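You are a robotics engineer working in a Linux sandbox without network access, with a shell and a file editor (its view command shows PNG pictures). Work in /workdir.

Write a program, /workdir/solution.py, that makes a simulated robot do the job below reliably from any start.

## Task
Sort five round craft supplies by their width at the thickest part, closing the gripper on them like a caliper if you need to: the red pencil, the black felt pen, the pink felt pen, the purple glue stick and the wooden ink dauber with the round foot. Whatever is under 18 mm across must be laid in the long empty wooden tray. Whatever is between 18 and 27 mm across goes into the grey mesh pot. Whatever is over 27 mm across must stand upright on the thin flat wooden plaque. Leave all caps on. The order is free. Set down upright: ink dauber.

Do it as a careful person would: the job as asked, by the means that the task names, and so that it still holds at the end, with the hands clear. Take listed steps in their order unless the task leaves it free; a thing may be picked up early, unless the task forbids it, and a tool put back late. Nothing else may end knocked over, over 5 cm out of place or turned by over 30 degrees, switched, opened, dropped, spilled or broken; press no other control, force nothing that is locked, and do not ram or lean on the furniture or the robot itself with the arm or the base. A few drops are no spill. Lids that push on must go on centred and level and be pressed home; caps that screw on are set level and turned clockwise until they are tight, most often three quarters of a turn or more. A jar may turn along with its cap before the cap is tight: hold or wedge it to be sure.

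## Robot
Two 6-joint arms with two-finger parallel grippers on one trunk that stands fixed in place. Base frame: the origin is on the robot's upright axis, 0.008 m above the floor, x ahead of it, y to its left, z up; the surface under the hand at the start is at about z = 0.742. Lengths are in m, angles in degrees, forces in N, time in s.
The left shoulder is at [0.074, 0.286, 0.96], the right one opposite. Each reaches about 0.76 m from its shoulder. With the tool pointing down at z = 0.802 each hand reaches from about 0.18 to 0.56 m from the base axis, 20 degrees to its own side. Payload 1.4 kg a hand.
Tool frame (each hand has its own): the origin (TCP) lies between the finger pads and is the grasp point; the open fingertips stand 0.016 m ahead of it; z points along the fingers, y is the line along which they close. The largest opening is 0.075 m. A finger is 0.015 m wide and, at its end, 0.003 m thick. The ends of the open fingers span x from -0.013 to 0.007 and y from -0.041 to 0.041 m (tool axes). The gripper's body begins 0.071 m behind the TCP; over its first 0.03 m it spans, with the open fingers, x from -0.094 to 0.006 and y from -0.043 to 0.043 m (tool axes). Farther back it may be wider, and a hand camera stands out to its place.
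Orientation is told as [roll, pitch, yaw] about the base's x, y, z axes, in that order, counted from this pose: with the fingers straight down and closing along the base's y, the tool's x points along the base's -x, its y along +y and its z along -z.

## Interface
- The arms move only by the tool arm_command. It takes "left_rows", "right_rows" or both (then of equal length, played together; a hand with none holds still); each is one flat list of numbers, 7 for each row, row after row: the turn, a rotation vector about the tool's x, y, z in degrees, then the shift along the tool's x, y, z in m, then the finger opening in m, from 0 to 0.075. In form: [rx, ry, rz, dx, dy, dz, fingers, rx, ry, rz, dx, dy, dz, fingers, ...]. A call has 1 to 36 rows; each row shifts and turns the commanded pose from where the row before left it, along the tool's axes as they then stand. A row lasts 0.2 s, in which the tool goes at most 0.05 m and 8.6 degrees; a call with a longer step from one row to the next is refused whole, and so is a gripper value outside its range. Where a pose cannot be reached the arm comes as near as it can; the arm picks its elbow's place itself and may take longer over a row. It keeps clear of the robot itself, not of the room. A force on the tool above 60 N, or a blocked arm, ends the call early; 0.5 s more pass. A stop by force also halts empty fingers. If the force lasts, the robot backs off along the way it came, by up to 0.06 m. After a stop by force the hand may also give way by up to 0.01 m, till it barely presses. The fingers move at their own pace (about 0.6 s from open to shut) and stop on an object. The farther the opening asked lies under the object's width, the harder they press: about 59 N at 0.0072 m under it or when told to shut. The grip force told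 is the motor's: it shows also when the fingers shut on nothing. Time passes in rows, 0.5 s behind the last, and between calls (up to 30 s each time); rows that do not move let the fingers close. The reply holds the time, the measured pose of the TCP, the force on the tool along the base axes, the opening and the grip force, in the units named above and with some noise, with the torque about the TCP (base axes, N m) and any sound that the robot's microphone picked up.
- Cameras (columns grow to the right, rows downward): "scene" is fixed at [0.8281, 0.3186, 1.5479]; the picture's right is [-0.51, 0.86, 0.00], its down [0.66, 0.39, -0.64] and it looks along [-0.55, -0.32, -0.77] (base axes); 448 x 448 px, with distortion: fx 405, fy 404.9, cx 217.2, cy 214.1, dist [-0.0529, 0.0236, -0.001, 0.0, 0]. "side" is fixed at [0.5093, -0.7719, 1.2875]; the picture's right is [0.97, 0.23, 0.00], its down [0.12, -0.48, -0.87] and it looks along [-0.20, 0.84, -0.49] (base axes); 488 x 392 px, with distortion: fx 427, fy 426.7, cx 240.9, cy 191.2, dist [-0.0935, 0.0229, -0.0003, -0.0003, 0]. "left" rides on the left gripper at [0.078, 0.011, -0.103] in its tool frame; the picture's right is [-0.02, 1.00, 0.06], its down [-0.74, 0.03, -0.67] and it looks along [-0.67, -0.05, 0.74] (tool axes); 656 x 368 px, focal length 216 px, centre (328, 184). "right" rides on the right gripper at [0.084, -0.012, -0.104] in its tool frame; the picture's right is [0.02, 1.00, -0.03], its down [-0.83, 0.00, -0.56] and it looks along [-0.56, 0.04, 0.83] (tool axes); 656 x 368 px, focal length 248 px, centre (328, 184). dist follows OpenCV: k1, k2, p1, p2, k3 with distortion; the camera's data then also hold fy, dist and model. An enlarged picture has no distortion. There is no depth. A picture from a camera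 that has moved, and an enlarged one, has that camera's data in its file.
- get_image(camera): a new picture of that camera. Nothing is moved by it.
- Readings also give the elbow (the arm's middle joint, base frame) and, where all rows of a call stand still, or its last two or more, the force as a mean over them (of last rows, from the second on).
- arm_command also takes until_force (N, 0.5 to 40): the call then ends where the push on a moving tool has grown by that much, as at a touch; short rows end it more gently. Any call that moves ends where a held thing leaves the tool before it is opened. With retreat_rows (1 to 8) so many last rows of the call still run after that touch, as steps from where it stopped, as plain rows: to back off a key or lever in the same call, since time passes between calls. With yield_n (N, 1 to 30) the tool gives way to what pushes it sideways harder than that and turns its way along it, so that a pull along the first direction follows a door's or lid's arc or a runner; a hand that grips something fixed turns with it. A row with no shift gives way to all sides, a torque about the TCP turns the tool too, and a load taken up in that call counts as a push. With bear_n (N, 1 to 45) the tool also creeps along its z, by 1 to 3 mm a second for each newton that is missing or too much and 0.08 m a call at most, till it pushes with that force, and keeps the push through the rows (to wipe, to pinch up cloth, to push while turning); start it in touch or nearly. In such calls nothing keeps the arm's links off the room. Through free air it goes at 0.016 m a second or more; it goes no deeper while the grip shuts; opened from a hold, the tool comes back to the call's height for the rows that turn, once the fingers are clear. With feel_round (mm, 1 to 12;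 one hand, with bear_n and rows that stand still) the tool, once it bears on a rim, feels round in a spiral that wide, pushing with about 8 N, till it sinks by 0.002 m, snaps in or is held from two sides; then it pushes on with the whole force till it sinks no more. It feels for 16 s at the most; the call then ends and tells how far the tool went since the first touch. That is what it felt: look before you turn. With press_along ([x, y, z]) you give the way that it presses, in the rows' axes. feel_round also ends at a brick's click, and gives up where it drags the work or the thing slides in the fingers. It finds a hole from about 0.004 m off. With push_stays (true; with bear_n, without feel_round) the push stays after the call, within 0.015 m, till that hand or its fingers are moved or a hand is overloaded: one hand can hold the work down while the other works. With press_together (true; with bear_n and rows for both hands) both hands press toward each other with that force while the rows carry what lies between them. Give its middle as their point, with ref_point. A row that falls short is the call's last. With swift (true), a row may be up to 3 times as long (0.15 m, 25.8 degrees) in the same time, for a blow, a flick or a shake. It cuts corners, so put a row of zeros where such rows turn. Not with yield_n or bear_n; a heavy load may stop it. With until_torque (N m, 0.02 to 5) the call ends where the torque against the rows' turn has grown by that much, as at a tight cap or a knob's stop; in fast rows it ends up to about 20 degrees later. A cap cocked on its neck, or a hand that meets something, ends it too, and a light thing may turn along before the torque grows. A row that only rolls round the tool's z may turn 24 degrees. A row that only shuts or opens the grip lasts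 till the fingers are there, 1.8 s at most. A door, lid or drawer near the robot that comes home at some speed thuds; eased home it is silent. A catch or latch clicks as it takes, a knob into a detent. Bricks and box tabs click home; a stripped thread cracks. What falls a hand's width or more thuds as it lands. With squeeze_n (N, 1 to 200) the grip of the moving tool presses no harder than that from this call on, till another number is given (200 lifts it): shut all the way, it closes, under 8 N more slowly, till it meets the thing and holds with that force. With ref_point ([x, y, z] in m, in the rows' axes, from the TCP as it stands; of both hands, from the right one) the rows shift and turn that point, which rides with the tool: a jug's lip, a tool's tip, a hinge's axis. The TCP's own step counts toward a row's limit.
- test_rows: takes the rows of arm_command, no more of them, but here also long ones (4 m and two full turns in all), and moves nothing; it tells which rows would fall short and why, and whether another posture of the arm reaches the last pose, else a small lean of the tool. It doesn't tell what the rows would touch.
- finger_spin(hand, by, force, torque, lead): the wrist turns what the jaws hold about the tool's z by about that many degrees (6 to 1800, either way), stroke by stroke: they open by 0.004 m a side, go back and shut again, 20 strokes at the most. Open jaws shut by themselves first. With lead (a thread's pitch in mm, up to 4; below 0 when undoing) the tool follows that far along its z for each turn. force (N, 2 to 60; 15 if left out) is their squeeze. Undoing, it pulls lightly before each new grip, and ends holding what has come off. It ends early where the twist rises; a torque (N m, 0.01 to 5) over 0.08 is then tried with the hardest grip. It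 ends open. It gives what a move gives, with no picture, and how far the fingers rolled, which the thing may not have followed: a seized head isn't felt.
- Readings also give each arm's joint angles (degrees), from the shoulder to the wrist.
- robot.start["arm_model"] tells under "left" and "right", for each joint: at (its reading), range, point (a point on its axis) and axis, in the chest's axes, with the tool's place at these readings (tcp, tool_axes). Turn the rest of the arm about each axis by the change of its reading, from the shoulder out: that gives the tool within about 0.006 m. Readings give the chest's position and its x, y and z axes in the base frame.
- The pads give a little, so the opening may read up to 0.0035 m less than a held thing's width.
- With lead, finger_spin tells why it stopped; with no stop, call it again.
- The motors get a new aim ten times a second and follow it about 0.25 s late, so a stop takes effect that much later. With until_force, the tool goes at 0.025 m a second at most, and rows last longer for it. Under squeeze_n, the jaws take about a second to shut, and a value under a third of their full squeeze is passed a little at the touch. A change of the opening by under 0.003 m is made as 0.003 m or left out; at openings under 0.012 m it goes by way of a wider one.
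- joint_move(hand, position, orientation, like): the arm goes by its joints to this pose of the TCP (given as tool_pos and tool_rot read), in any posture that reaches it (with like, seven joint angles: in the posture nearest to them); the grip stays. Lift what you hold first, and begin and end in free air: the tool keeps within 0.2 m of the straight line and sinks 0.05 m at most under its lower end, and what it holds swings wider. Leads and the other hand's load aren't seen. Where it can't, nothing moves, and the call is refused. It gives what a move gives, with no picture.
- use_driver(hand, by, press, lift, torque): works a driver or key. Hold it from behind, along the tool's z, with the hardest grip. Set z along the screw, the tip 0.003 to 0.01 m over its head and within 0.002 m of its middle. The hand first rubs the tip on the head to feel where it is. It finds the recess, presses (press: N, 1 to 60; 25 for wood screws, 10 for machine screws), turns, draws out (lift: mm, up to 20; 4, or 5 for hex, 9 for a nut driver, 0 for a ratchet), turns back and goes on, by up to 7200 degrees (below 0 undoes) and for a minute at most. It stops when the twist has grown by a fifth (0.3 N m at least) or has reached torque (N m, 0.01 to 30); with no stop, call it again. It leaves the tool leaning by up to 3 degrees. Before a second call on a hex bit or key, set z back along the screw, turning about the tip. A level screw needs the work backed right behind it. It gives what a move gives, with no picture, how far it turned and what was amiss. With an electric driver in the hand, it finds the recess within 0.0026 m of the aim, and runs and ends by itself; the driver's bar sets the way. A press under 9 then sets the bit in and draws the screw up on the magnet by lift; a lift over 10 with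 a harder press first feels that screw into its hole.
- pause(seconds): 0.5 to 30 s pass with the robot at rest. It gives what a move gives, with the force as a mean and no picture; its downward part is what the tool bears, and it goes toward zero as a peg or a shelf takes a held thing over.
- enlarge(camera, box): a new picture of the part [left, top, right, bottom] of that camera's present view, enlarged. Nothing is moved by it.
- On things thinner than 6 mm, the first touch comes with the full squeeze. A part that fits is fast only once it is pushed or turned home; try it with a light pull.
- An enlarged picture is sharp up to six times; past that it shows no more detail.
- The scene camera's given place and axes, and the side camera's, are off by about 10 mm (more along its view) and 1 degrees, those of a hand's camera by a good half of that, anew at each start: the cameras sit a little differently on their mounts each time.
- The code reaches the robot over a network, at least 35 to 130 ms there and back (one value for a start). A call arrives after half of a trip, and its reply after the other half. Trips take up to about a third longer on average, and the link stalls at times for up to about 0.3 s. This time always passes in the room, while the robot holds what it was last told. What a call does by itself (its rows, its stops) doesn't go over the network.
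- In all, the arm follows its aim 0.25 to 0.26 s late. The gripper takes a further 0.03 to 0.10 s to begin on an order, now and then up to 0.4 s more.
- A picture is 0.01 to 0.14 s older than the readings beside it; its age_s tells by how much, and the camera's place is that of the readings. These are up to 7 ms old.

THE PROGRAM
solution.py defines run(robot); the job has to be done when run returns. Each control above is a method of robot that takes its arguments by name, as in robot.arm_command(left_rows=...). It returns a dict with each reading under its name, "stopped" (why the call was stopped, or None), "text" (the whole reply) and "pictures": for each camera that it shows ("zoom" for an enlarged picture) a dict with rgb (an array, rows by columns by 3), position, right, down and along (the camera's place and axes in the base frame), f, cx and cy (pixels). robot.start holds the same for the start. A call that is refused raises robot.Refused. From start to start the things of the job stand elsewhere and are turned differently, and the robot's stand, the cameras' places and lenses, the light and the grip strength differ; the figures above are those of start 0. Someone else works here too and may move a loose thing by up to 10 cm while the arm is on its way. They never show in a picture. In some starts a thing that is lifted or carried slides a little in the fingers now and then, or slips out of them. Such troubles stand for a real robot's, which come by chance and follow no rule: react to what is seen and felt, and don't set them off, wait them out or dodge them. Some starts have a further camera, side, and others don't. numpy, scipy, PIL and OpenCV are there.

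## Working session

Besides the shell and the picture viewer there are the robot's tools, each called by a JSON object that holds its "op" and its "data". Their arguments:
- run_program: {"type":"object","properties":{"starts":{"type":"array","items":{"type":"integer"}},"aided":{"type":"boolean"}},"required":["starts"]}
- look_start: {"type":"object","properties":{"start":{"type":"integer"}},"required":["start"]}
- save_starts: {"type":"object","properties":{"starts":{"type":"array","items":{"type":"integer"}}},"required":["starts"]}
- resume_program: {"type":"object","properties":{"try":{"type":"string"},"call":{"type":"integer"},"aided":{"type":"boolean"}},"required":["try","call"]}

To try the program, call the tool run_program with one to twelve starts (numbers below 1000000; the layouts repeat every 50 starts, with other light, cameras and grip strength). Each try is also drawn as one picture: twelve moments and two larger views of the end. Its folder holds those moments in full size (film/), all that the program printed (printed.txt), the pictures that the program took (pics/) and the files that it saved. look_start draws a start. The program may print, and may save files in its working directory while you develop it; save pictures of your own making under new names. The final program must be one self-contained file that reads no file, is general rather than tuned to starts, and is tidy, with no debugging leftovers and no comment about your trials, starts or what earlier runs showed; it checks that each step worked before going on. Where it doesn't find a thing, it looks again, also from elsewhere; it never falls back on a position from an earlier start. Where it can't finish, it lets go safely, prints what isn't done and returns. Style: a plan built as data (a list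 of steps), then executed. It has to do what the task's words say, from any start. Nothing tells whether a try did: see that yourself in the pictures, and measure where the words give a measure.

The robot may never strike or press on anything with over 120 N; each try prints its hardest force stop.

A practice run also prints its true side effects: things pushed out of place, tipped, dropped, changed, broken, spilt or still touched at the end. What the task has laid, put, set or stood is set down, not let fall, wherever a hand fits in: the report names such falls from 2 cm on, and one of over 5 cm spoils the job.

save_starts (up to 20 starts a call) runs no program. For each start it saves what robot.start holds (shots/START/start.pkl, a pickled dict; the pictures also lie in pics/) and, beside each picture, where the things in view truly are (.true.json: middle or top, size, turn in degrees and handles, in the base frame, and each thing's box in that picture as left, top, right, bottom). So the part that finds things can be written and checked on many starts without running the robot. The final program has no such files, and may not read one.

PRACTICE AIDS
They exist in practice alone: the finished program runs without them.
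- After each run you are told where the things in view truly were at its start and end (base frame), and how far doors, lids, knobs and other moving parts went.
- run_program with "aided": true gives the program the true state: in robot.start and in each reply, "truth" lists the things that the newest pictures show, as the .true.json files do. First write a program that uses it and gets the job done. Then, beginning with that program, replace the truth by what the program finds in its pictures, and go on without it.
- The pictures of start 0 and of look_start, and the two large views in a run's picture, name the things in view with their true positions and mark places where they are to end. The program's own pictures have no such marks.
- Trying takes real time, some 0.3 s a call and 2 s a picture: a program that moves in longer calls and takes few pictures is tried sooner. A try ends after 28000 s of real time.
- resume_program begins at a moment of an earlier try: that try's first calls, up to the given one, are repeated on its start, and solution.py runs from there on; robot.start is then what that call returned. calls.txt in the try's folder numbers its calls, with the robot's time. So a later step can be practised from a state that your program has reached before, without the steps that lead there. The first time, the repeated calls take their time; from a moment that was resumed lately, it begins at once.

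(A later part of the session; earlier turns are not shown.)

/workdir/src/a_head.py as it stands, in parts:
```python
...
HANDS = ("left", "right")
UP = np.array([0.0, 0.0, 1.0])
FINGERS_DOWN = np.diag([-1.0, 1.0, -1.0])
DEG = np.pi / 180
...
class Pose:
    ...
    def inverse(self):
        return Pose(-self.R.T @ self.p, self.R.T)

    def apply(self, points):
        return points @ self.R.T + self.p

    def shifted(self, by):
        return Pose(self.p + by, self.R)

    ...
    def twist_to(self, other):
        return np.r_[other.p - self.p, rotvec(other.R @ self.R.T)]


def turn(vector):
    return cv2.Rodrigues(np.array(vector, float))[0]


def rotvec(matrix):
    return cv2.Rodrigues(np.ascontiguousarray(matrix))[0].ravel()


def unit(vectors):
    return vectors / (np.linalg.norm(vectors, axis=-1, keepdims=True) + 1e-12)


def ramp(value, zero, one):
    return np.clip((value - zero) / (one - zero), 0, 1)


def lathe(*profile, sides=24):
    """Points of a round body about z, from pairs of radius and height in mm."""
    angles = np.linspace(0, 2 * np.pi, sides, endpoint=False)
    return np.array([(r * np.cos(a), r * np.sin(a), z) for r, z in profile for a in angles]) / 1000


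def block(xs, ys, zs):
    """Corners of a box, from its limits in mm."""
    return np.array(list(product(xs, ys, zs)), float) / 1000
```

View /workdir/dev/a.png

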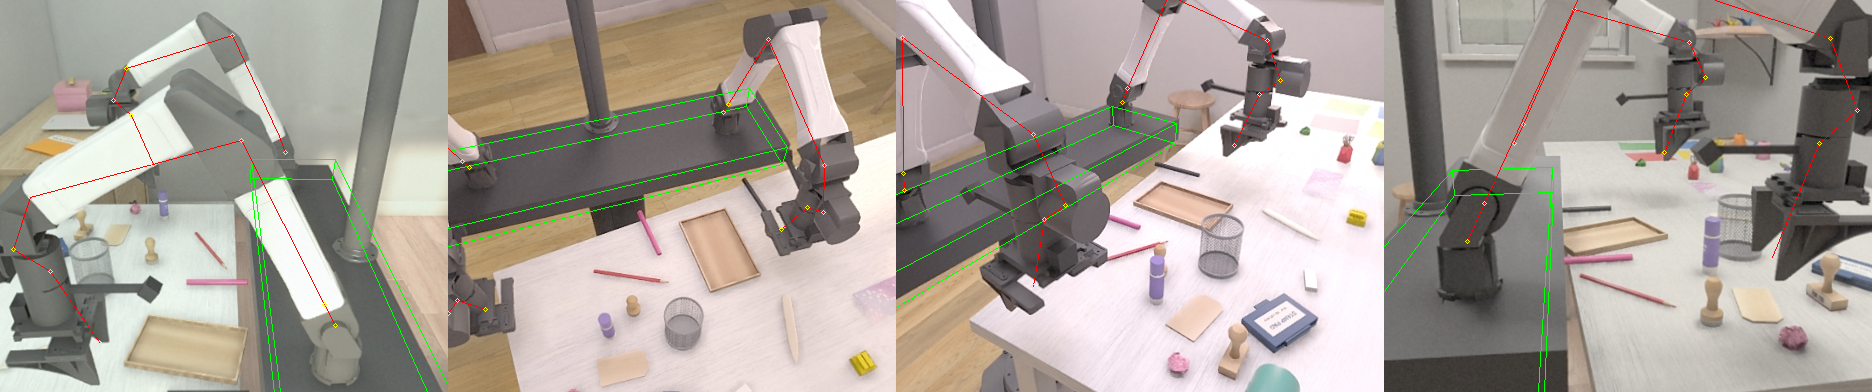

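```bash
cd /workdir; cat > src/b_robot.py <<'E'

# --------------------------------------------------------------------------- the robot's build

TIP = 0.016
WIDE_OPEN = 0.075
SHOULDER_BAR = block((-100, 162), (-450, 450), (790, 862))
HAND_BODY = block((-94, 6), (-43, 43), (-101, -62))
# Cuts through a finger from its tip up, in mm: place along z, back edge along x, thickness.
FINGER_CUTS = ((16, -6, 2.5), (-2, -24, 5), (-9, -31, 7), (-26, -52, 13), (-40, -95, 18), (-62, -95, 21))


def finger_parts(opening):
    """Convex pieces of both fingers in the tool frame."""
    parts = []
    for side in (-1, 1):
        cuts = [block((back, 6), (side * opening * 500, side * (opening * 500 + thick)), (z,))
                for z, back, thick in FINGER_CUTS]
        parts += [np.vstack(pair) for pair in zip(cuts, cuts[1:])]
    return parts


def tool_axes(yaw, tilt=0.0):
    """Tool pointing down, camera behind it as seen along yaw, fingertips swung ahead by tilt."""
    return turn(UP * yaw) @ turn([0, -tilt, 0]) @ FINGERS_DOWN


class Linkage:
    """Closed-form inverse kinematics of one arm, built from its description."""

    def __init__(self, model, chest):
        used = [i for i, axis in enumerate(model["axis"]) if np.any(axis)]
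        points = np.array(model["point"])[used] + chest
        axes = np.array(model["axis"])[used]
        tool = Pose(np.array(model["tcp"]) + chest, np.array(model["tool_axes"]).T)
        knuckle = points[5] + axes[5] * ((points[4] - points[5]) @ axes[5])
        self.knuckle = tool.inverse().apply(knuckle)
        self.foot = np.r_[points[0, :2], points[1, 2]]
        chain = np.array([self.foot, *points[1:4], knuckle])
        self.lengths = np.linalg.norm(np.diff(chain, axis=0), axis=1)
        self.limits = np.radians(model["range"])[used]
        angles, _, own_axes = self.solve(tool)
        self.signs = np.sign(np.sum(axes * own_axes, axis=1))
        self.zero = np.radians(model["at"])[used] - self.signs * angles

    def solve(self, tool):
        """The six joints' angles, places and axes for a tool pose."""
        offset, upper, fore, wrist_link = self.lengths
        knuckle = tool.apply(self.knuckle)
        heading = np.arctan2(knuckle[1] - self.foot[1], knuckle[0] - self.foot[0])
        out = np.array([np.cos(heading), np.sin(heading), 0])
        across = np.array([-out[1], out[0], 0])
        x, y, z = tool.R.T
        pitch = np.arctan2(z @ out, -z[2])
        hinge = np.cos(pitch) * out + np.sin(pitch) * UP
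        shoulder = self.foot + offset * out
        wrist = knuckle - wrist_link * (np.sin(pitch) * out - np.cos(pitch) * UP)
        reach, rise = (wrist - shoulder) @ out, wrist[2] - shoulder[2]
        bend = np.arccos(min(1, max(-1, (reach**2 + rise**2 - upper**2 - fore**2) / (2 * upper * fore))))
        lift = np.arctan2(rise, reach) + np.arctan2(fore * np.sin(bend), upper + fore * np.cos(bend))
        elbow = shoulder + upper * (np.cos(lift) * out + np.sin(lift) * UP)
        angles = [heading, -lift, bend, lift - bend - pitch,
                  np.arcsin(min(1, max(-1, z @ across))), np.arctan2(hinge @ y, -hinge @ x)]
        return (np.array(angles), np.array([self.foot, shoulder, elbow, wrist, knuckle, knuckle]),
                np.array([UP, across, across, across, hinge, z]))

    def slack(self, tool):
        """How far the joint nearest to its end, or the elbow from straight, may still turn."""
        angles = self.solve(tool)[0]
        readings = self.zero + self.signs * angles
        return min(*(readings - self.limits[:, 0]), *(self.limits[:, 1] - readings), angles[2] - 20 * DEG)

    def heading(self, point):
        return np.arctan2(point[1] - self.foot[1], point[0] - self.foot[0])

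    def jacobian(self, tool):
        _, points, axes = self.solve(tool)
        return np.hstack([np.cross(axes, tool.p - points), axes]).T

    def between(self, start, end, step, turn_step):
        """Poses on the straight way to end; the wrist rolls round the side that is open to it."""
        ends = []
        for pose in (start, end):
            z = pose.R[:, 2]
            swing = unit(np.cross(-UP, z)) * np.arccos(np.clip(-z[2], -1, 1))
            x = turn(-swing) @ pose.R[:, 0]
            heading = self.heading(pose.p)
            yaw = (np.arctan2(-x[1], -x[0]) - heading + np.pi) % (2 * np.pi) - np.pi + heading
            ends.append(np.r_[pose.p, turn(-UP * yaw) @ swing, yaw])
        change = ends[1] - ends[0]
        count = int(np.ceil(max(np.linalg.norm(change[:3]) / step, np.linalg.norm(change[3:]) / turn_step, 1)))
        return [Pose(at[:3], turn(UP * at[6]) @ turn(at[3:6]) @ FINGERS_DOWN)
                for at in np.linspace(ends[0], ends[1], count + 1)[1:]]

E
cat > dev/explore2.py <<'E'
import pickle,sys
def read_pose(r,h): return Pose(np.array(r[h+'_tool_pos']),Rotation.from_euler('xyz',r[h+'_tool_rot'],degrees=True).as_matrix()@FINGERS_DOWN)
class A:
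    def __init__(s,robot,h):
        s.robot=robot;s.h=h;s.k=Linkage(robot.start['arm_model'][h],np.array(robot.start['chest position']));s.cmd=read_pose(robot.start,h);s.g=.075
    def rows(s,poses):
        rows=[];c=s.cmd
        for p in poses:
            d=c.inverse()@p;rows+=[*np.degrees(rotvec(d.R)),*d.p,s.g];c=p
        return [float(x) for x in rows]
    def go(s,goal,step=.03,rest=2,**kw):
        P=s.k.between(s.cmd,goal,step,7*DEG)+[goal]*rest
        for i in range(0,len(P),36):
            r=s.robot.arm_command(**{s.h+'_rows':s.rows(P[i:i+36])},**kw);s.cmd=P[i:i+36][-1]
        e=goal.twist_to(read_pose(r,s.h))
        print(s.h,r['time_s'],goal.p.round(4),(e[:3]*1000).round(1),np.degrees(e[3:]).round(1),r[s.h+'_force'],r.get(s.h+'_mean force'),(np.delete(r[s.h+'_joint angles'],2)-np.degrees(s.k.zero+s.k.signs*s.k.solve(read_pose(r,s.h))[0])).round(1),r['stopped'],[l for l in r['text'].split('\n') if 'short' in l])
        return r
def run(robot):
    sys.stdout=open('out.txt','w')
    log=[dict(robot.start)]
    arms={h:A(robot,h) for h in HANDS}
    home={h:Pose(np.array([.26,s*.42,1.0]),tool_axes(s*.3)) for h,s in zip(HANDS,(1,-1))}
    for h,a in arms.items():
        if a.cmd.p[2]<.95: a.go(a.cmd.shifted([-.02,0,.07]))
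        r=a.go(home[h])
    def pic(cam,r,box=None):
        p=robot.enlarge(camera=cam,box=box) if box else robot.get_image(camera=cam)
        log.append({**r,'pictures':{cam:list(p['pictures'].values())[0]},'truth':p['truth']})
    pic('scene',r)
    rng=np.random.default_rng(int(robot.start['pictures']['scene']['f']*10))
    for h,a in arms.items():
        s=1 if h=='left' else -1
        n=0
        while n<(18 if h=='right' else 8):
            p=np.array([rng.uniform(.26,.52),s*rng.uniform(-.1,.28),rng.uniform(.905,.97)])
            g=Pose(p,tool_axes(a.k.heading(p)+rng.uniform(-1.7,1.7),rng.choice([0,0,-.25,.4])))
            if min(a.k.slack(q) for q in a.k.between(a.cmd,g,.03,.1))<3*DEG or g.apply(np.array([.1,0,-.1]))[0]<.2: continue
            n+=1;a.g=rng.choice([.075,.04,.02]);r=a.go(g,rest=3);pic(h,r)
            if n%4==0: r=a.go(g.shifted(rng.normal(0,.01,3)*[1,1,.3]));pic(h,r)
        a.go(home[h])
    pickle.dump(log,open('log.pkl','wb'))
    a=arms['right']
    for tilt in (0,-15):
      for y in (-.3,0):
        for z in (.755,.78,.82):
          for x in (.28,.26,.24,.22,.2,.18):
            g=Pose(np.array([x,y,z]),tool_axes(0,tilt*DEG))
            r=robot.test_rows(right_rows=a.rows([Pose(np.array([.3,y,.9]),g.R),Pose(np.array([.3,y,z]),g.R),g]))
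            print(tilt,g.p,round(a.k.slack(g)/DEG),r['text'][:150],[k for k in r])
    sys.stdout.flush()
E
cat src/a_head.py src/b_robot.py dev/explore2.py > solution.py
```

```text
(no output)
```

{"op": "run_program", "data": {"starts": [1,3,34], "aided": true}}

```text
start 1: the program ran to its end; ended at 126 s after 141 calls; force stops 0; side effects: none; picture: runs/005_start1/film.png
truly, at the start (base frame, m): black felt pen middle [0.267, 0.263, 0.749], turned -90.0 degrees; pencil tray top [0.327, 0.156, 0.746], turned 12.0 degrees; pink felt pen middle [0.256, -0.027, 0.749], turned -90.0 degrees; red pencil middle [0.359, -0.127, 0.747], turned -118.0 degrees; ink dauber middle [0.427, -0.112, 0.776], turned -157.0 degrees; plaque 2 face top [0.516, -0.164, 0.747], turned -126.0 degrees; glue stick middle [0.456, -0.254, 0.785], turned -91.0 degrees; pen pot top [0.51, -0.009, 0.747], turned -95.0 degrees; glue stick cap middle [0.456, -0.254, 0.825], turned -91.0 degrees; black felt pen cap middle [0.217, 0.263, 0.749], turned -90.0 degrees; pencil tray middle [0.327, 0.156, 0.749], turned 12.0 degrees; pink felt pen cap middle [0.205, -0.027, 0.749], turned -90.0 degrees; wooden plaque middle [0.516, -0.164, 0.745], turned -126.0 degrees; pen pot middle [0.51, -0.009, 0.792], turned -95.0 degrees; crumpled pink paper ball middle [0.547, -0.344, 0.757], turned -96.0 degrees; rubber stamp middle [0.608, -0.285, 0.78], turned -121.0 degrees
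truly, at the end (base frame, m): black felt pen middle [0.267, 0.263, 0.749], turned -90.0 degrees; pencil tray top [0.327, 0.156, 0.746], turned 12.0 degrees; pink felt pen middle [0.256, -0.027, 0.749], turned -90.0 degrees; red pencil middle [0.359, -0.127, 0.747], turned -118.0 degrees; ink dauber middle [0.427, -0.112, 0.776], turned -157.0 degrees; plaque 2 face top [0.516, -0.164, 0.747], turned -126.0 degrees; glue stick middle [0.456, -0.254, 0.785], turned -91.0 degrees; pen pot top [0.51, -0.009, 0.747], turned -95.0 degrees; black felt pen cap middle [0.217, 0.263, 0.749], turned -90.0 degrees; glue stick cap middle [0.456, -0.254, 0.825], turned -91.0 degrees; pencil tray middle [0.327, 0.156, 0.749], turned 12.0 degrees; crumpled pink paper ball middle [0.547, -0.344, 0.757], turned -96.0 degrees; crumpled green paper ball middle [0.438, 0.688, 0.756], turned -44.0 degrees; wooden plaque middle [0.516, -0.164, 0.745], turned -126.0 degrees; rubber stamp middle [0.608, -0.285, 0.78], turned -121.0 degrees; lilac blossom paper middle [0.622, 0.401, 0.745], its own corners [[0.658, 0.476, 0.743], [0.658, 0.326, 0.743], [0.658, 0.326, 0.744], [0.658, 0.476, 0.744]], 51% lying open
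truly, parts that move: ink pad lid turns from 0 (shut) to 120 (open) degrees: -0 at the start, -0 to -0 on the way, -0 at the end

start 3: the program ran to its end; ended at 113 s after 141 calls; force stops 0; side effects: none; picture: runs/005_start3/film.png
truly, at the start (base frame, m): black felt pen middle [0.313, 0.226, 0.75], turned -93.0 degrees; pencil tray top [0.37, 0.09, 0.747], turned 142.0 degrees; pink felt pen middle [0.289, -0.063, 0.75], turned -93.0 degrees; red pencil middle [0.341, -0.207, 0.748], turned -75.0 degrees; ink dauber middle [0.387, -0.205, 0.777], turned -154.0 degrees; plaque 2 face top [0.542, -0.282, 0.748], turned -133.0 degrees; glue stick middle [0.435, -0.18, 0.782], turned -77.0 degrees; pen pot top [0.472, -0.091, 0.748], turned -87.0 degrees; glue stick cap middle [0.435, -0.18, 0.817], turned -77.0 degrees; black felt pen cap middle [0.263, 0.229, 0.75], turned -93.0 degrees; pink felt pen cap middle [0.239, -0.06, 0.75], turned -93.0 degrees; pen pot middle [0.472, -0.091, 0.793], turned -87.0 degrees; pencil tray middle [0.37, 0.09, 0.75], turned 142.0 degrees; wooden plaque middle [0.542, -0.282, 0.746], turned -133.0 degrees
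truly, at the end (base frame, m): black felt pen middle [0.313, 0.226, 0.75], turned -93.0 degrees; pencil tray top [0.37, 0.09, 0.747], turned 142.0 degrees; pink felt pen middle [0.289, -0.063, 0.75], turned -93.0 degrees; red pencil middle [0.341, -0.207, 0.748], turned -75.0 degrees; ink dauber middle [0.387, -0.205, 0.777], turned -154.0 degrees; plaque 2 face top [0.542, -0.282, 0.748], turned -133.0 degrees; glue stick middle [0.435, -0.18, 0.782], turned -77.0 degrees; pen pot top [0.472, -0.091, 0.748], turned -87.0 degrees; black felt pen cap middle [0.263, 0.229, 0.75], turned -93.0 degrees; glue stick cap middle [0.435, -0.18, 0.817], turned -77.0 degrees; wooden plaque middle [0.542, -0.282, 0.746], turned -133.0 degrees; crumpled pink paper ball middle [0.603, -0.385, 0.758], turned -91.0 degrees; pencil tray middle [0.37, 0.09, 0.75], turned 142.0 degrees; pink felt pen cap middle [0.239, -0.06, 0.75], turned -93.0 degrees
truly, parts that move: ink pad lid turns from 0 (shut) to 120 (open) degrees: -0 at the start, -0 to -0 on the way, -0 at the end

start 34: the program ran to its end; ended at 122 s after 143 calls; force stops 0; side effects: none; picture: runs/005_start34/film.png
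truly, at the start (base frame, m): black felt pen middle [0.276, 0.245, 0.75], turned -87.0 degrees; pencil tray top [0.345, 0.089, 0.746], turned -152.0 degrees; pink felt pen middle [0.282, -0.045, 0.75], turned -87.0 degrees; red pencil middle [0.338, -0.151, 0.747], turned -98.0 degrees; ink dauber middle [0.379, -0.162, 0.776], turned -94.0 degrees; plaque 2 face top [0.556, -0.253, 0.747], turned -23.0 degrees; glue stick middle [0.429, -0.105, 0.78], turned -71.0 degrees; pen pot top [0.562, -0.052, 0.748], turned -99.0 degrees; glue stick cap middle [0.429, -0.105, 0.815], turned -71.0 degrees; wooden plaque middle [0.556, -0.253, 0.745], turned -23.0 degrees; black felt pen cap middle [0.225, 0.242, 0.75], turned -87.0 degrees; crumpled pink paper ball middle [0.615, -0.342, 0.758], turned -99.0 degrees; pencil tray middle [0.345, 0.089, 0.749], turned -152.0 degrees; lilac blossom paper middle [0.621, 0.405, 0.745], its own corners [[0.653, 0.482, 0.744], [0.662, 0.332, 0.744], [0.661, 0.332, 0.744], [0.653, 0.482, 0.744]], 51% lying open; bone folder middle [0.602, 0.142, 0.747], turned -30.0 degrees; pen pot middle [0.562, -0.052, 0.795], turned -99.0 degrees
truly, at the end (base frame, m): black felt pen middle [0.276, 0.245, 0.75], turned -87.0 degrees; pencil tray top [0.345, 0.089, 0.746], turned -152.0 degrees; pink felt pen middle [0.282, -0.045, 0.75], turned -87.0 degrees; red pencil middle [0.338, -0.151, 0.747], turned -98.0 degrees; ink dauber middle [0.379, -0.162, 0.776], turned -94.0 degrees; plaque 2 face top [0.556, -0.253, 0.747], turned -23.0 degrees; glue stick middle [0.429, -0.105, 0.78], turned -71.0 degrees; pen pot top [0.562, -0.052, 0.748], turned -99.0 degrees; black felt pen cap middle [0.225, 0.242, 0.75], turned -87.0 degrees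; glue stick cap middle [0.429, -0.105, 0.815], turned -71.0 degrees; pencil tray middle [0.345, 0.089, 0.749], turned -152.0 degrees; wooden plaque middle [0.556, -0.253, 0.745], turned -23.0 degrees; lilac blossom paper middle [0.621, 0.405, 0.745], its own corners [[0.653, 0.482, 0.744], [0.662, 0.332, 0.744], [0.661, 0.332, 0.744], [0.653, 0.482, 0.744]], 51% lying open; crumpled pink paper ball middle [0.615, -0.342, 0.758], turned -99.0 degrees; crumpled green paper ball middle [0.482, 0.71, 0.758], turned -87.0 degrees
truly, parts that move: ink pad lid turns from 0 (shut) to 120 (open) degrees: -0 at the start, -0 to -0 on the way, -0 at the end
```

```bash
cd /workdir; head -12 runs/005_start1/out.txt | cut -c1-200; grep -c "short" runs/005_start1/out.txt; grep "^-\?[0-9]" runs/005_start1/out.txt | sed "s/\['stopped.*//" | awk '{ $1=$1 };1' | grep -v "would be reached\|can be" | cut -c1-170 | head -40; tail -1 runs/005_start1/out.txt
```

```text
left 2.0 [0.26 0.42 1.  ] [ 1.4 -0.4  2.2] [0.2 0.1 0.1] [0.3, 0.9, 1.3] [0.8, 0.41, 1.25] [-0.  0.  0. -0. -0. -0.] None []
right 4.6 [ 0.26 -0.42  1.  ] [-3.2  1.1 -1.1] [-0.2  0.6 -0.2] [-2.7, 1.2, -1.9] [-2.77, 1.87, -2.42] [-0.   0.  -0.1  0.1  0.   0.1] None []
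left 8.6 [0.3196 0.0593 0.9088] [1.5 0.9 1.4] [ 0.2 -0.5 -0.2] [-2.8, 3.1, -1.3] [-5.07, 3.06, -0.94] [-0.  -0.1  0.1 -0.   0.   0. ] None []
left 10.6 [0.3495 0.0231 0.953 ] [1.1 2.9 2.1] [ 0.2 -0.7 -0.2] [-4.0, 3.3, -1.6] [-5.33, 4.03, -1.79] [ 0.   0.1 -0.2  0.1 -0.  -0.1] None []
left 13.1 [0.4341 0.1408 0.9189] [-0.4 -2.5 -3.8] [0.  0.6 0.1] [4.1, -2.4, -0.4] [4.97, -2.84, 0.86] [-0.1  0.  -0.   0.1 -0.1 -0. ] None []
left 16.5 [0.3326 0.0114 0.9188] [0.8 0.7 2. ] [-0.2 -0.4  0.3] [-4.2, 4.4, -1.1] [-4.94, 4.94, -1.72] [-0.   0.1 -0.1  0.1 -0.  -0. ] None []
left 17.8 [0.3317 0.0012 0.915 ] [1.1 1.4 0.9] [-0.2 -0.4 -0. ] [-4.0, 4.4, -0.2] [-4.7, 5.76, -1.94] [ 0.  0. -0.  0. -0.  0.] None []
left 21.0 [0.3008 0.2143 0.9281] [ 0.2 -0.2 -1. ] [ 0.2  0.2 -0.4] [2.9, -0.9, 1.4] [3.97, -0.85, 0.94] [-0.1  0.  -0.1 -0.1 -0.   0. ] None []
left 23.8 [0.4178 0.1347 0.9128] [-0.3  1.3  1.2] [-0.2  0.  -0. ] [-3.1, 2.8, -0.4] [-4.17, 3.38, -1.44] [ 0.  -0.   0.1 -0.   0.  -0. ] None []
left 26.7 [0.3954 0.2282 0.9054] [ 0.7  0.2 -1.7] [0.5 0.5 0.1] [2.8, -1.7, -0.6] [3.89, -1.77, 0.57] [ 0.   0.1 -0.1  0.1  0.   0. ] None []
left 30.5 [0.3782 0.2387 0.9455] [-0.2  0.1 -1.7] [ 0.4  0.5 -0.5] [2.7, -0.3, 0.7] [3.11, -0.09, 0.7] [-0.   0.   0.   0.  -0.1 -0. ] None []
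left 31.9 [0.3882 0.2387 0.9447] [-2.   0.3 -0.2] [ 0.3  0.1 -0.5] [-3.9, -0.8, -0.9] [-4.78, -1.11, -1.66] [-0.  0. -0. -0. -0. -0.] None []
9
0 [ 0.28 -0.3 0.755] 38 every row is in reach
0 [ 0.26 -0.3 0.755] 33 every row is in reach
0 [ 0.24 -0.3 0.755] 28 every row is in reach
0 [ 0.22 -0.3 0.755] 24 every row is in reach
0 [ 0.2 -0.3 0.755] 19 right hand would fall short: row 3 (row 3: the arm would meet the robot's body; short by 0.006 m and 0.0 degrees; no clear posture reaches the last
0 [ 0.18 -0.3 0.755] 14 right hand would fall short: row 3 (row 3: the arm would meet the robot's body; short by 0.026 m and 0.0 degrees; no clear posture reaches the las
0 [ 0.28 -0.3 0.78] 39 every row is in reach
0 [ 0.26 -0.3 0.78] 35 every row is in reach
0 [ 0.24 -0.3 0.78] 30 every row is in reach
0 [ 0.22 -0.3 0.78] 25 every row is in reach
0 [ 0.2 -0.3 0.78] 21 right hand would fall short: row 3 (row 3: the arm would meet the robot's body; short by 0.004 m and 0.0 degrees; no clear posture reaches the last 
0 [ 0.18 -0.3 0.78] 16 right hand would fall short: row 3 (row 3: the arm would meet the robot's body; short by 0.024 m and 0.0 degrees; no clear posture reaches the last
0 [ 0.28 -0.3 0.82] 43 every row is in reach
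0 [ 0.26 -0.3 0.82] 38 every row is in reach
0 [ 0.24 -0.3 0.82] 33 every row is in reach
0 [ 0.22 -0.3 0.82] 29 right hand would fall short: row 3 (row 3: the arm would meet the robot's body; short by 0.009 m and 0.0 degrees; no clear posture reaches the last
0 [ 0.2 -0.3 0.82] 25 right hand would fall short: row 3 (row 3: the arm would meet the robot's body; short by 0.029 m and 0.0 degrees; no clear posture reaches the last 
0 [ 0.18 -0.3 0.82] 21 right hand would fall short: row 3 (row 3: the arm would meet the robot's body; short by 0.049 m and 0.0 degrees; no clear posture reaches the last
0 [0.28 0. 0.755] 50 every row is in reach
0 [0.26 0. 0.755] 52 every row is in reach
0 [0.24 0. 0.755] 54 every row is in reach
0 [0.22 0. 0.755] 55 every row is in reach
0 [0.2 0. 0.755] 57 every row is in reach
0 [0.18 0. 0.755] 57 every row is in reach
0 [0.28 0. 0.78] 46 every row is in reach
0 [0.26 0. 0.78] 48 every row is in reach
0 [0.24 0. 0.78] 49 every row is in reach
0 [0.22 0. 0.78] 51 every row is in reach
0 [0.2 0. 0.78] 52 every row is in reach
0 [0.18 0. 0.78] 53 every row is in reach
0 [0.28 0. 0.82] 39 every row is in reach
0 [0.26 0. 0.82] 40 every row is in reach
0 [0.24 0. 0.82] 42 every row is in reach
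0 [0.22 0. 0.82] 43 every row is in reach
0 [0.2 0. 0.82] 44 every row is in reach
0 [0.18 0. 0.82] 45 every row is in reach
-15 [ 0.28 -0.3 0.755] 49 every row is in reach
-15 [ 0.26 -0.3 0.755] 48 every row is in reach
-15 [ 0.24 -0.3 0.755] 43 every row is in reach
-15 [ 0.22 -0.3 0.755] 38 every row is in reach
-15 [0.18 0.   0.82] 37 every row is in reach ['stopped', 'text', 'every row is in reach', 'truth', 'pictures']
```

```bash
cd /workdir; sed -i 's/^SHOULDER_BAR.*/SHOULDER_BAR = block((-110, 145), (-455, 455), (765, 835))/' src/b_robot.py
cat > src/c_things.py <<'E'

# --------------------------------------------------------------------------- the things

@dataclass(frozen=True)
class Kind:
    """What a thing looks like.  Its own z runs from its foot along its axis."""
    colour: str
    parts: list             # convex pieces that show the colour
    width: float
    length: float
    spread: tuple           # by what share width and length may differ from these
    postures: tuple         # the usual one first
    turns: float = 2 * np.pi  # the turn after which it looks the same, where it is not round


def tag_outline():
    corners = [(-50, 28), (38, 28), (50, 16)]
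    return np.vstack([block((x,), (-y, y), (0, 4)) for x, y in corners])


PENCIL, BLACK_PEN, PINK_PEN = "red pencil", "black felt pen", "pink felt pen"
GLUE, DAUBER = "glue stick", "ink dauber"
TRAY, POT, PLAQUE = "tray", "pot", "plaque"
STANDING, LYING = "standing", "lying"
FELT_PEN = [lathe((6.2, 0), (6.2, 133), sides=16)]
KINDS = {
    TRAY: Kind("wood", [block((-100, 100), (-62.5, 62.5), (0, 12))], 0.125, 0.012,
               (0.005, 0.01), (STANDING,), np.pi),
    PINK_PEN: Kind("pink", FELT_PEN, 0.0124, 0.133, (0.03, 0.005), (LYING,), np.pi),
    PENCIL: Kind("red", [lathe((3.9, 0), (3.9, 159), sides=12)], 0.0075, 0.175, (0.03, 0.01), (LYING,)),
    BLACK_PEN: Kind("black", FELT_PEN, 0.0124, 0.133, (0.03, 0.005), (LYING,), np.pi),
    GLUE: Kind("purple", [lathe((12, 13.5), (12, 86.5), (11, 87.5))], 0.024, 0.0875,
               (0.05, 0.05), (STANDING, LYING)),
    PLAQUE: Kind("wood", [tag_outline()], 0.056, 0.004, (0.007, 0.01), (STANDING,)),
    DAUBER: Kind("wood", [lathe((15.6, 9.6), (15.6, 15.6), (7.5, 21.5)), lathe((7.5, 21.5), (7.2, 36)),
                          lathe((7.2, 36), (11, 48), (12, 58), (8, 65))], 0.0312, 0.065,
                 (0.08, 0.02), (STANDING, LYING)),
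    POT: Kind("grey", [lathe((39.5, 0), (39.5, 7)), lathe((38, 7), (38, 94)), lathe((40, 94), (40, 98))],
              0.08, 0.099, (0.05, 0.05), (STANDING,)),
}
FLAT = (TRAY, PLAQUE)
FLOOR_HEIGHT = {TRAY: 0.003, POT: 0.004, PLAQUE: 0.004}


@dataclass
class Shape:
    """Convex pieces, stretched and put in a place."""
    parts: list
    pose: Pose
    stretch: np.ndarray = field(default_factory=lambda: np.ones(3))

    def place(self, points):
        return self.pose.apply(points * self.stretch)

    def varied(self, change, about):
        """Moved by the twist change[:6] round the point about, stretched by change[6:]."""
        R = turn(change[3:6])
        pose = Pose(about + change[:3] + R @ (self.pose.p - about), R @ self.pose.R)
        return Shape(self.parts, pose, self.stretch * np.exp(change[[6, 6, 7]]))

    @property
    def middle(self):
        points = np.vstack(self.parts)
        return self.place((points.min(axis=0) + points.max(axis=0)) / 2)


def resting_pose(kind, posture, spot, yaw, stretch):
    """The pose of a thing whose middle is over the spot that it rests on."""
    if posture == STANDING:
        return Pose(spot, turn(UP * yaw))
    R = turn(UP * yaw) @ turn([0, np.pi / 2, 0])
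    return Pose(spot + UP * kind.width * stretch[0] / 2 - R[:, 2] * kind.length * stretch[2] / 2, R)

E
cat > src/d_vision.py <<'E'

# --------------------------------------------------------------------------- pictures

# Hue limits in degrees and least chroma, in the plane of log(R/G) and log(B/G) against the table's grey.
HUES = {"red": (-22, 14, 0.33), "pink": (15, 46, 0.36), "purple": (52, 92, 0.2), "wood": (-88, -28, 0.14)}
FREE, ROBOT = -1, -2


def sample(image, pixels):
    """Values of an image at a two-dimensional array of pixel places."""
    return cv2.remap(image, pixels.astype(np.float32), None, cv2.INTER_LINEAR, borderMode=cv2.BORDER_REPLICATE)


@dataclass
class Edges:
    """Points of a shape, and where the picture shows its outline to pass them."""
    points: np.ndarray
    pixels: np.ndarray
    normals: np.ndarray

    def __getitem__(self, which):
        return Edges(self.points[which], self.pixels[which], self.normals[which])

    def __len__(self):
        return len(self.points)


@dataclass
class Match:
    shape: Shape
    edges: Edges
    quality: float          # how well the visible outline and the colour agree, 0 to 1
    shown: float            # the share of the outline that is in view


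class View:
    """A picture without distortion, its colour masks and its camera."""

    def __init__(self, picture, table):
        self.f = picture["f"]
        self.centre = np.array([picture["cx"], picture["cy"]]) - 0.5
        rgb = np.ascontiguousarray(picture["rgb"])
        if "dist" in picture:
            def lens(fy):
                return np.array([[self.f, 0, self.centre[0]], [0, fy, self.centre[1]], [0, 0, 1]])
            rgb = cv2.undistort(rgb, lens(picture["fy"]), np.array(picture["dist"], float), None, lens(self.f))
        axes = np.array([picture["right"], picture["down"], picture["along"]]).T
        self.told = Pose(np.array(picture["position"], float), Rotation.from_matrix(axes).as_matrix())
        self.pose = self.told
        self.size = np.array(rgb.shape[1::-1])
        self.rgb = cv2.GaussianBlur(rgb.astype(np.float32), (0, 0), 0.6) + 8
        self.rgb /= self.table_colour(table)
        self.masks = self.colour_masks()
        self.owner = np.full(rgb.shape[:2], FREE, np.int16)

    def project(self, points, pose=None):
        pose = pose or self.pose
        local = (points - pose.p) @ pose.R
        depth = local[..., 2]
        return local[..., :2] / np.maximum(depth, 1e-3)[..., None] * self.f + self.centre, depth

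    def inside(self, pixels, margin=0):
        return np.all((pixels >= margin) & (pixels <= self.size - 1 - margin), axis=-1)

    def table_colour(self, table):
        spots = np.mgrid[0.24:0.7:0.005, -0.34:0.45:0.005, 0:1].reshape(3, -1).T + UP * table
        pixels = self.project(spots)[0]
        pixels = pixels[self.inside(pixels)].astype(int)
        colours = self.rgb[pixels[:, 1], pixels[:, 0]] if len(pixels) > 100 else self.rgb.reshape(-1, 3)
        palest = colours.min(axis=1)
        low, high = np.percentile(palest, [60, 95])
        return np.median(colours[(palest >= low) & (palest <= high)], axis=0)

    def colour_masks(self):
        logs = np.log(self.rgb)
        red, blue = logs[..., 0] - logs[..., 1], logs[..., 2] - logs[..., 1]
        hue, chroma, light = np.degrees(np.arctan2(blue, red)), np.hypot(red, blue), logs.mean(axis=2)
        masks = {name: ramp(hue, low - 5, low + 5) * ramp(hue, high + 5, high - 5)
                 * ramp(chroma, 0.7 * least, 1.3 * least) for name, (low, high, least) in HUES.items()}
        self.light = light
        masks["black"] = ramp(light, -0.6, -0.95) * ramp(chroma, 0.26, 0.14)
        masks["grey"] = ramp(light, -0.1, -0.6) * ramp(chroma, 0.2, 0.12)
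        return {name: mask.astype(np.float32) for name, mask in masks.items()}

    def paint(self, image, shape, value, grow=0):
        for part in shape.parts:
            pixels, depth = self.project(shape.place(part))
            pixels = pixels[depth > 0.015]
            if len(pixels) > 2:
                hull = cv2.convexHull(np.round(pixels).astype(np.int32))
                cv2.fillConvexPoly(image, hull, value)
                if grow:
                    cv2.polylines(image, [hull], True, value, 2 * grow)

    def outline(self, shape, spacing=2.5):
        """Evenly spread points on a shape's silhouette, with their outward normals."""
        hulls, found = [], []
        for part in shape.parts:
            pixels, depth = self.project(shape.place(part))
            if depth.min() < 0.015:
                continue
            ring = cv2.convexHull(pixels.astype(np.float32), returnPoints=False)[:, 0]
            after = np.roll(ring, -1)
            sides = pixels[after] - pixels[ring]
            normals = unit(np.c_[sides[:, 1], -sides[:, 0]])
            way = np.r_[0, np.cumsum(np.linalg.norm(sides, axis=1))]
            count = int(np.clip(way[-1] / spacing, 12, 400 / spacing))
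            at = np.interp((np.arange(count) + 0.5) * way[-1] / count, way, np.arange(len(way)))
            side, share = at.astype(int), (at % 1)[:, None]
            hulls.append((normals, np.sum(normals * pixels[ring], axis=1)))
            found.append((part[ring[side]] * (1 - share) + part[after[side]] * share, normals[side]))
        if not found:
            return Edges(np.zeros((0, 3)), np.zeros((0, 2)), np.zeros((0, 2)))
        points, normals = (np.vstack(column) for column in zip(*found))
        edges = Edges(points, self.project(shape.place(points))[0], normals)
        for normals, reach in hulls if len(hulls) > 1 else []:
            edges = edges[np.any((edges.pixels + 1.5 * edges.normals) @ normals.T > reach + 0.5, axis=1)]
        return edges

    def lookup(self, image, pixels, beyond):
        columns, rows = np.moveaxis(np.clip(np.round(pixels), 0, self.size - 1).astype(int), -1, 0)
        return np.where(self.inside(pixels), image[rows, columns], beyond)


class Finder:
    """Looks for shapes of one colour in a view, leaving out what is hidden."""

    def __init__(self, view, colour, hidden):
        self.view, self.mask, self.hidden = view, view.masks[colour], hidden

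    def visible(self, edges):
        clear = [self.view.lookup(self.hidden, edges.pixels + step * edges.normals, 1) == 0 for step in (-2, 0, 3)]
        return edges[np.all(clear, axis=0)]

    def scores(self, shape, shifts, slop):
        """For each shift of the shape: how much of its colour lies inside it, and how little outside."""
        view = self.view
        edges = view.outline(shape, spacing=7)
        if not len(edges):
            return np.zeros(len(shifts))
        rim = shape.place(edges.points)
        outward = edges.normals @ view.pose.R[:, :2].T
        pixel = view.project(rim)[1][:, None] / view.f
        thinnest = min(np.sort(np.ptp(part, axis=0))[1] for part in shape.parts)
        probes = np.array([rim - outward * min(slop + 0.002, 0.4 * thinnest), rim + outward * (slop + 2 * pixel)])
        pixels = view.project(probes + shifts[:, None, None])[0]
        values = view.lookup(self.mask, pixels, 0)
        seen = np.all(view.lookup(self.hidden, pixels, 1) == 0, axis=1)
        contrast = (values[:, 0] - values[:, 1]) * seen
        return contrast.sum(axis=1) / (0.75 * seen.sum(axis=1) + 0.25 * len(edges))

    def trace(self, edges, reach):
        """Moves outline points along their normals to where the colour ends."""
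        steps = np.arange(-reach - 3, reach + 3.25, 0.5)
        pixels = edges.pixels[:, None] + steps[:, None] * edges.normals[:, None]
        mask, rgb = sample(self.mask, pixels), sample(self.view.rgb, pixels)
        drop = cv2.filter2D(mask, -1, np.array([[1, 1, 1, 0, 0, 0, -1, -1, -1]]) / 3)
        sharp = np.linalg.norm(np.gradient(rgb, axis=1), axis=2)
        merit = np.maximum(drop, 0) * np.sqrt(sharp) * (1 - 0.4 * np.abs(steps) / reach) * (np.abs(steps) <= reach)
        rows, rough = np.arange(len(edges)), merit.argmax(axis=1)
        peak = np.clip((sharp * (np.abs(steps - steps[rough, None]) <= 1.5)).argmax(axis=1), 1, len(steps) - 2)
        before, top, after = (sharp[rows, peak + k] for k in (-1, 0, 1))
        fine = np.clip(0.25 * (after - before) / np.maximum(2 * top - before - after, 1e-6), -0.5, 0.5)
        moved = edges.pixels + (steps[peak] + fine)[:, None] * edges.normals
        return Edges(edges.points, moved, edges.normals)[(drop[rows, rough] > 0.15) & (top > 0.012)]

    def misses(self, shape, edges):
        return np.sum((self.view.project(shape.place(edges.points))[0] - edges.pixels) * edges.normals, axis=1)

    def fit(self, shape, freedom, reaches=(6, 4, 3, 2.5)):
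        """Snaps a shape to the picture; freedom's columns are its likely changes."""
        start, about = shape, shape.middle
        amounts = np.zeros(freedom.shape[1])
        grain = max(1.0, 0.001 * self.view.f / np.linalg.norm(about - self.view.pose.p))
        for reach in reaches:
            outline = self.view.outline(shape)
            shown = self.visible(outline)
            edges = self.trace(shown, reach * grain) if len(shown) else shown
            if len(edges) < 8:
                return Match(shape, edges, 0.0, len(shown) / max(len(outline), 1))
            misses = self.misses(shape, edges)
            slopes = np.array([self.misses(start.varied(freedom @ (amounts + 0.01 * way), about), edges) - misses
                               for way in np.eye(len(amounts))]).T / 0.01
            step = np.zeros_like(amounts)
            for scale in (reach / 2, reach / 4, reach / 4):
                weights = 1 / (1 + ((misses + slopes @ step) / (scale * grain))**2) * min(1, 30 / len(edges))
                weighted = slopes.T * weights / (0.5 * grain)**2
                step = -np.linalg.solve(weighted @ slopes + np.eye(len(step)), weighted @ misses + amounts)
            amounts += step
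            shape = start.varied(freedom @ amounts, about)
        edges = edges[np.abs(self.misses(shape, edges)) < 1.3 * grain]
        return Match(shape, edges, len(edges) / len(shown) * min(1, self.fill(shape) / 0.6),
                     len(shown) / len(outline))

    def fill(self, shape):
        """The share of a shape's visible area that has its colour."""
        area = np.zeros_like(self.hidden)
        self.view.paint(area, shape, 1)
        values = self.mask[(area > 0) & (self.hidden == 0)]
        return values.mean() if len(values) else 0.0

E
cat > dev/lib.py <<'E'
import glob,pickle,json,sys
for f in sorted(glob.glob('/workdir/src/*.py')): exec(compile(open(f).read(),f,'exec'))
np.set_printoptions(suppress=True,precision=1,linewidth=200)
TN={'pencil tray':TRAY,'wooden plaque':PLAQUE,'pen pot':POT,PENCIL:PENCIL,PINK_PEN:PINK_PEN,BLACK_PEN:BLACK_PEN,GLUE:GLUE,DAUBER:DAUBER}
def truth_list(s):
    return [t for f in glob.glob(f'/workdir/shots/{s}/pics/*.true.json') for t in json.load(open(f))['things']]
def true_shapes(L):
    T={t['name']:t for t in L if 'centre' in t and 'size' in t}; tops={t['name']:t for t in L if 'top' in t}
    z=np.mean([T[PENCIL]['foot_top_z'][0],T['pencil tray']['centre'][2]-.006,T[DAUBER]['centre'][2]-.0325,T[PINK_PEN]['centre'][2]-.0062,T[PINK_PEN]['foot_top_z'][1]-.0124,T[PENCIL]['centre'][2]-.0036,T[PENCIL]['foot_top_z'][1]-.0072])
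    S={}
    for n,k in TN.items():
        if n not in T:
            t=tops[n];S[k]=Shape(KINDS[k].parts,Pose(np.r_[t['top'][:2],z],np.eye(3)),np.array([(t['size'][0]/.052*.075)/.08]*2+[1]));continue
        t=T[n];K=KINDS[k];spot=np.r_[t['centre'][:2],z];yaw=t['yaw']*DEG;st=np.ones(3)
        if 'felt' in n: yaw-=np.pi/2;spot=spot+.0031*np.array([np.cos(yaw),np.sin(yaw),0])
        if k==GLUE: st[:]=t['size'][2]/.0787
        if k==POT: st=np.array(t['size'])/[.08,.08,.099]
        S[k]=Shape(K.parts,resting_pose(K,K.postures[0],spot,yaw,st),st)
    return z,S
def draw(view,items,sc=2):
    im=np.clip(view.rgb*200,0,255).astype('u1')[:,:,::-1];im=cv2.resize(im,None,fx=sc,fy=sc,interpolation=cv2.INTER_CUBIC)
    for px,col in items:
        for u in (px+.5)*sc-.5:
            if abs(u).max()<1e4: cv2.circle(im,(int(round(u[0])),int(round(u[1]))),0 if sc<3 else 1,col,-1)
    return im
def mont(ims,nc,name,sc=1):
    H=max(i.shape[0] for i in ims);W=max(i.shape[1] for i in ims)
    M=np.zeros((H*((len(ims)+nc-1)//nc),W*nc,3),np.uint8)
    for k,i in enumerate(ims): M[k//nc*H:k//nc*H+i.shape[0],k%nc*W:k%nc*W+i.shape[1]]=i
    cv2.imwrite(name,cv2.resize(M,None,fx=sc,fy=sc,interpolation=cv2.INTER_AREA))
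def rd(r,h): return Pose(np.array(r[h+'_tool_pos']),Rotation.from_euler('xyz',r[h+'_tool_rot'],degrees=True).as_matrix()@FINGERS_DOWN)
E
cat > dev/fingers.py <<'E'
exec(open('/workdir/dev/lib.py').read())
from scipy.optimize import least_squares
V=[]
for s in range(35):
    st=pickle.load(open(f'shots/{s}/start.pkl','rb'))
    for h in HANDS:
        v=View(st['pictures'][h],.75);v.pose=rd(st,h).inverse()@v.told;V.append(v)
def parts(x,op=.075):
    # x: front, back0, thick0, z1, back1, thick1, back2, thick2, gap
    P=[]
    for side in(-1,1):
        i=op*500+x[8]
        cuts=[block((b,x[0]),(side*i,side*(i+t)),(z,)) for z,b,t in((16,x[1],x[2]),(x[3],x[4],x[5]),(-26,x[6],x[7]))]
        P+=[np.vstack(p) for p in zip(cuts,cuts[1:])]
    return P
g=np.mgrid[-.016:.0161:.002,-.016:.0161:.002,0:1].reshape(3,-1).T
x=np.array([6,-6,2.5,-4,-26,5,-52,13,0.]);off=[None]*len(V)
def hid(v,o):
    H=np.zeros(v.rgb.shape[:2],'u1');v.paint(H,Shape([block((-95,6),(-70,70),(-62,-22))],Pose(o,np.eye(3))),1) if 0 else None
    return H
for it in range(4):
    E=[]
    for i,v in enumerate(V):
        F=Finder(v,'black',hid(v,None));sh=Shape(parts(x),Pose(np.zeros(3),np.eye(3)))
        if off[i] is None: off[i]=g[F.scores(sh,g,.002).argmax()].copy()
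        sh.pose.p=off[i]; e=v.outline(sh);e=F.visible(e[e.points[:,2]>-.024]);e=F.trace(e,5 if it<2 else 3);E.append(e)
    def sd(v,P,o,e):
        d=[]
        for p in P:
            u=v.project(p+o)[0];r=cv2.convexHull(u.astype('f4'),returnPoints=False)[:,0];s_=u[np.roll(r,-1)]-u[r];n=unit(np.c_[s_[:,1],-s_[:,0]])
            d.append((e.pixels@n.T-(n*u[r]).sum(1)).max(1))
        return np.min(d,0)
    from scipy.sparse import lil_matrix
    def res(z):
        P=parts(z[:9]);return np.concatenate([np.r_[sd(v,P,z[9+3*i:12+3*i]/1000,E[i]),z[9+3*i:12+3*i]/20] for i,v in enumerate(V)])
    z=np.r_[x,np.ravel(off)*1000];Sp=lil_matrix((len(res(z)),len(z)));Sp[:,:9]=1;k=0
    for i,e in enumerate(E): Sp[k:k+len(e)+3,9+3*i:12+3*i]=1;k+=len(e)+3
    r=least_squares(res,z,loss='cauchy',f_scale=.7,jac_sparsity=Sp,max_nfev=25);x=r.x[:9];off=list(r.x[9:].reshape(-1,3)/1000)
    print(x,np.median(abs(r.fun)).round(2),np.mean(off,0)*1000,np.std(off,0)*1000,abs(np.array(off)).max(0)*1000)
ims=[]
for i in (0,3,9,20):
    v=V[i];sh=Shape(parts(x),Pose(off[i],np.eye(3)));ims.append(draw(v,[(v.outline(sh).pixels,(0,255,0)),(E[i].pixels,(0,0,255))],3)[380:950,520:1450])
mont(ims,2,'dev/a.png',.8)
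E
time python3 dev/fingers.py
```

```text
[  2.8  -9.5   2.8  -6.6 -26.1   6.4 -47.1  13.1   0.9] 0.79 [ 2.6  0.3 -0. ] [4.3 3.1 0.7] [12.7 10.6  1.4]
[  2.7 -11.1   2.5  -7.3 -28.1   6.5 -43.9  13.2   1.1] 0.63 [ 2.5  0.3 -0. ] [4.2 3.1 1. ] [12.6 11.1  2.2]
[  2.4 -11.1   2.7  -7.8 -28.6   6.8 -41.8  13.5   1. ] 0.48 [2.6 0.3 0. ] [4.2 3.1 1.5] [12.8 11.4  2.9]
[  2.5 -10.8   2.7  -8.1 -28.6   6.8 -40.9  13.4   1. ] 0.42 [2.6 0.3 0. ] [4.2 3.1 1.7] [12.9 11.4  3.3]
real	0m17.724s
user	0m17.006s
sys	0m0.815s
```

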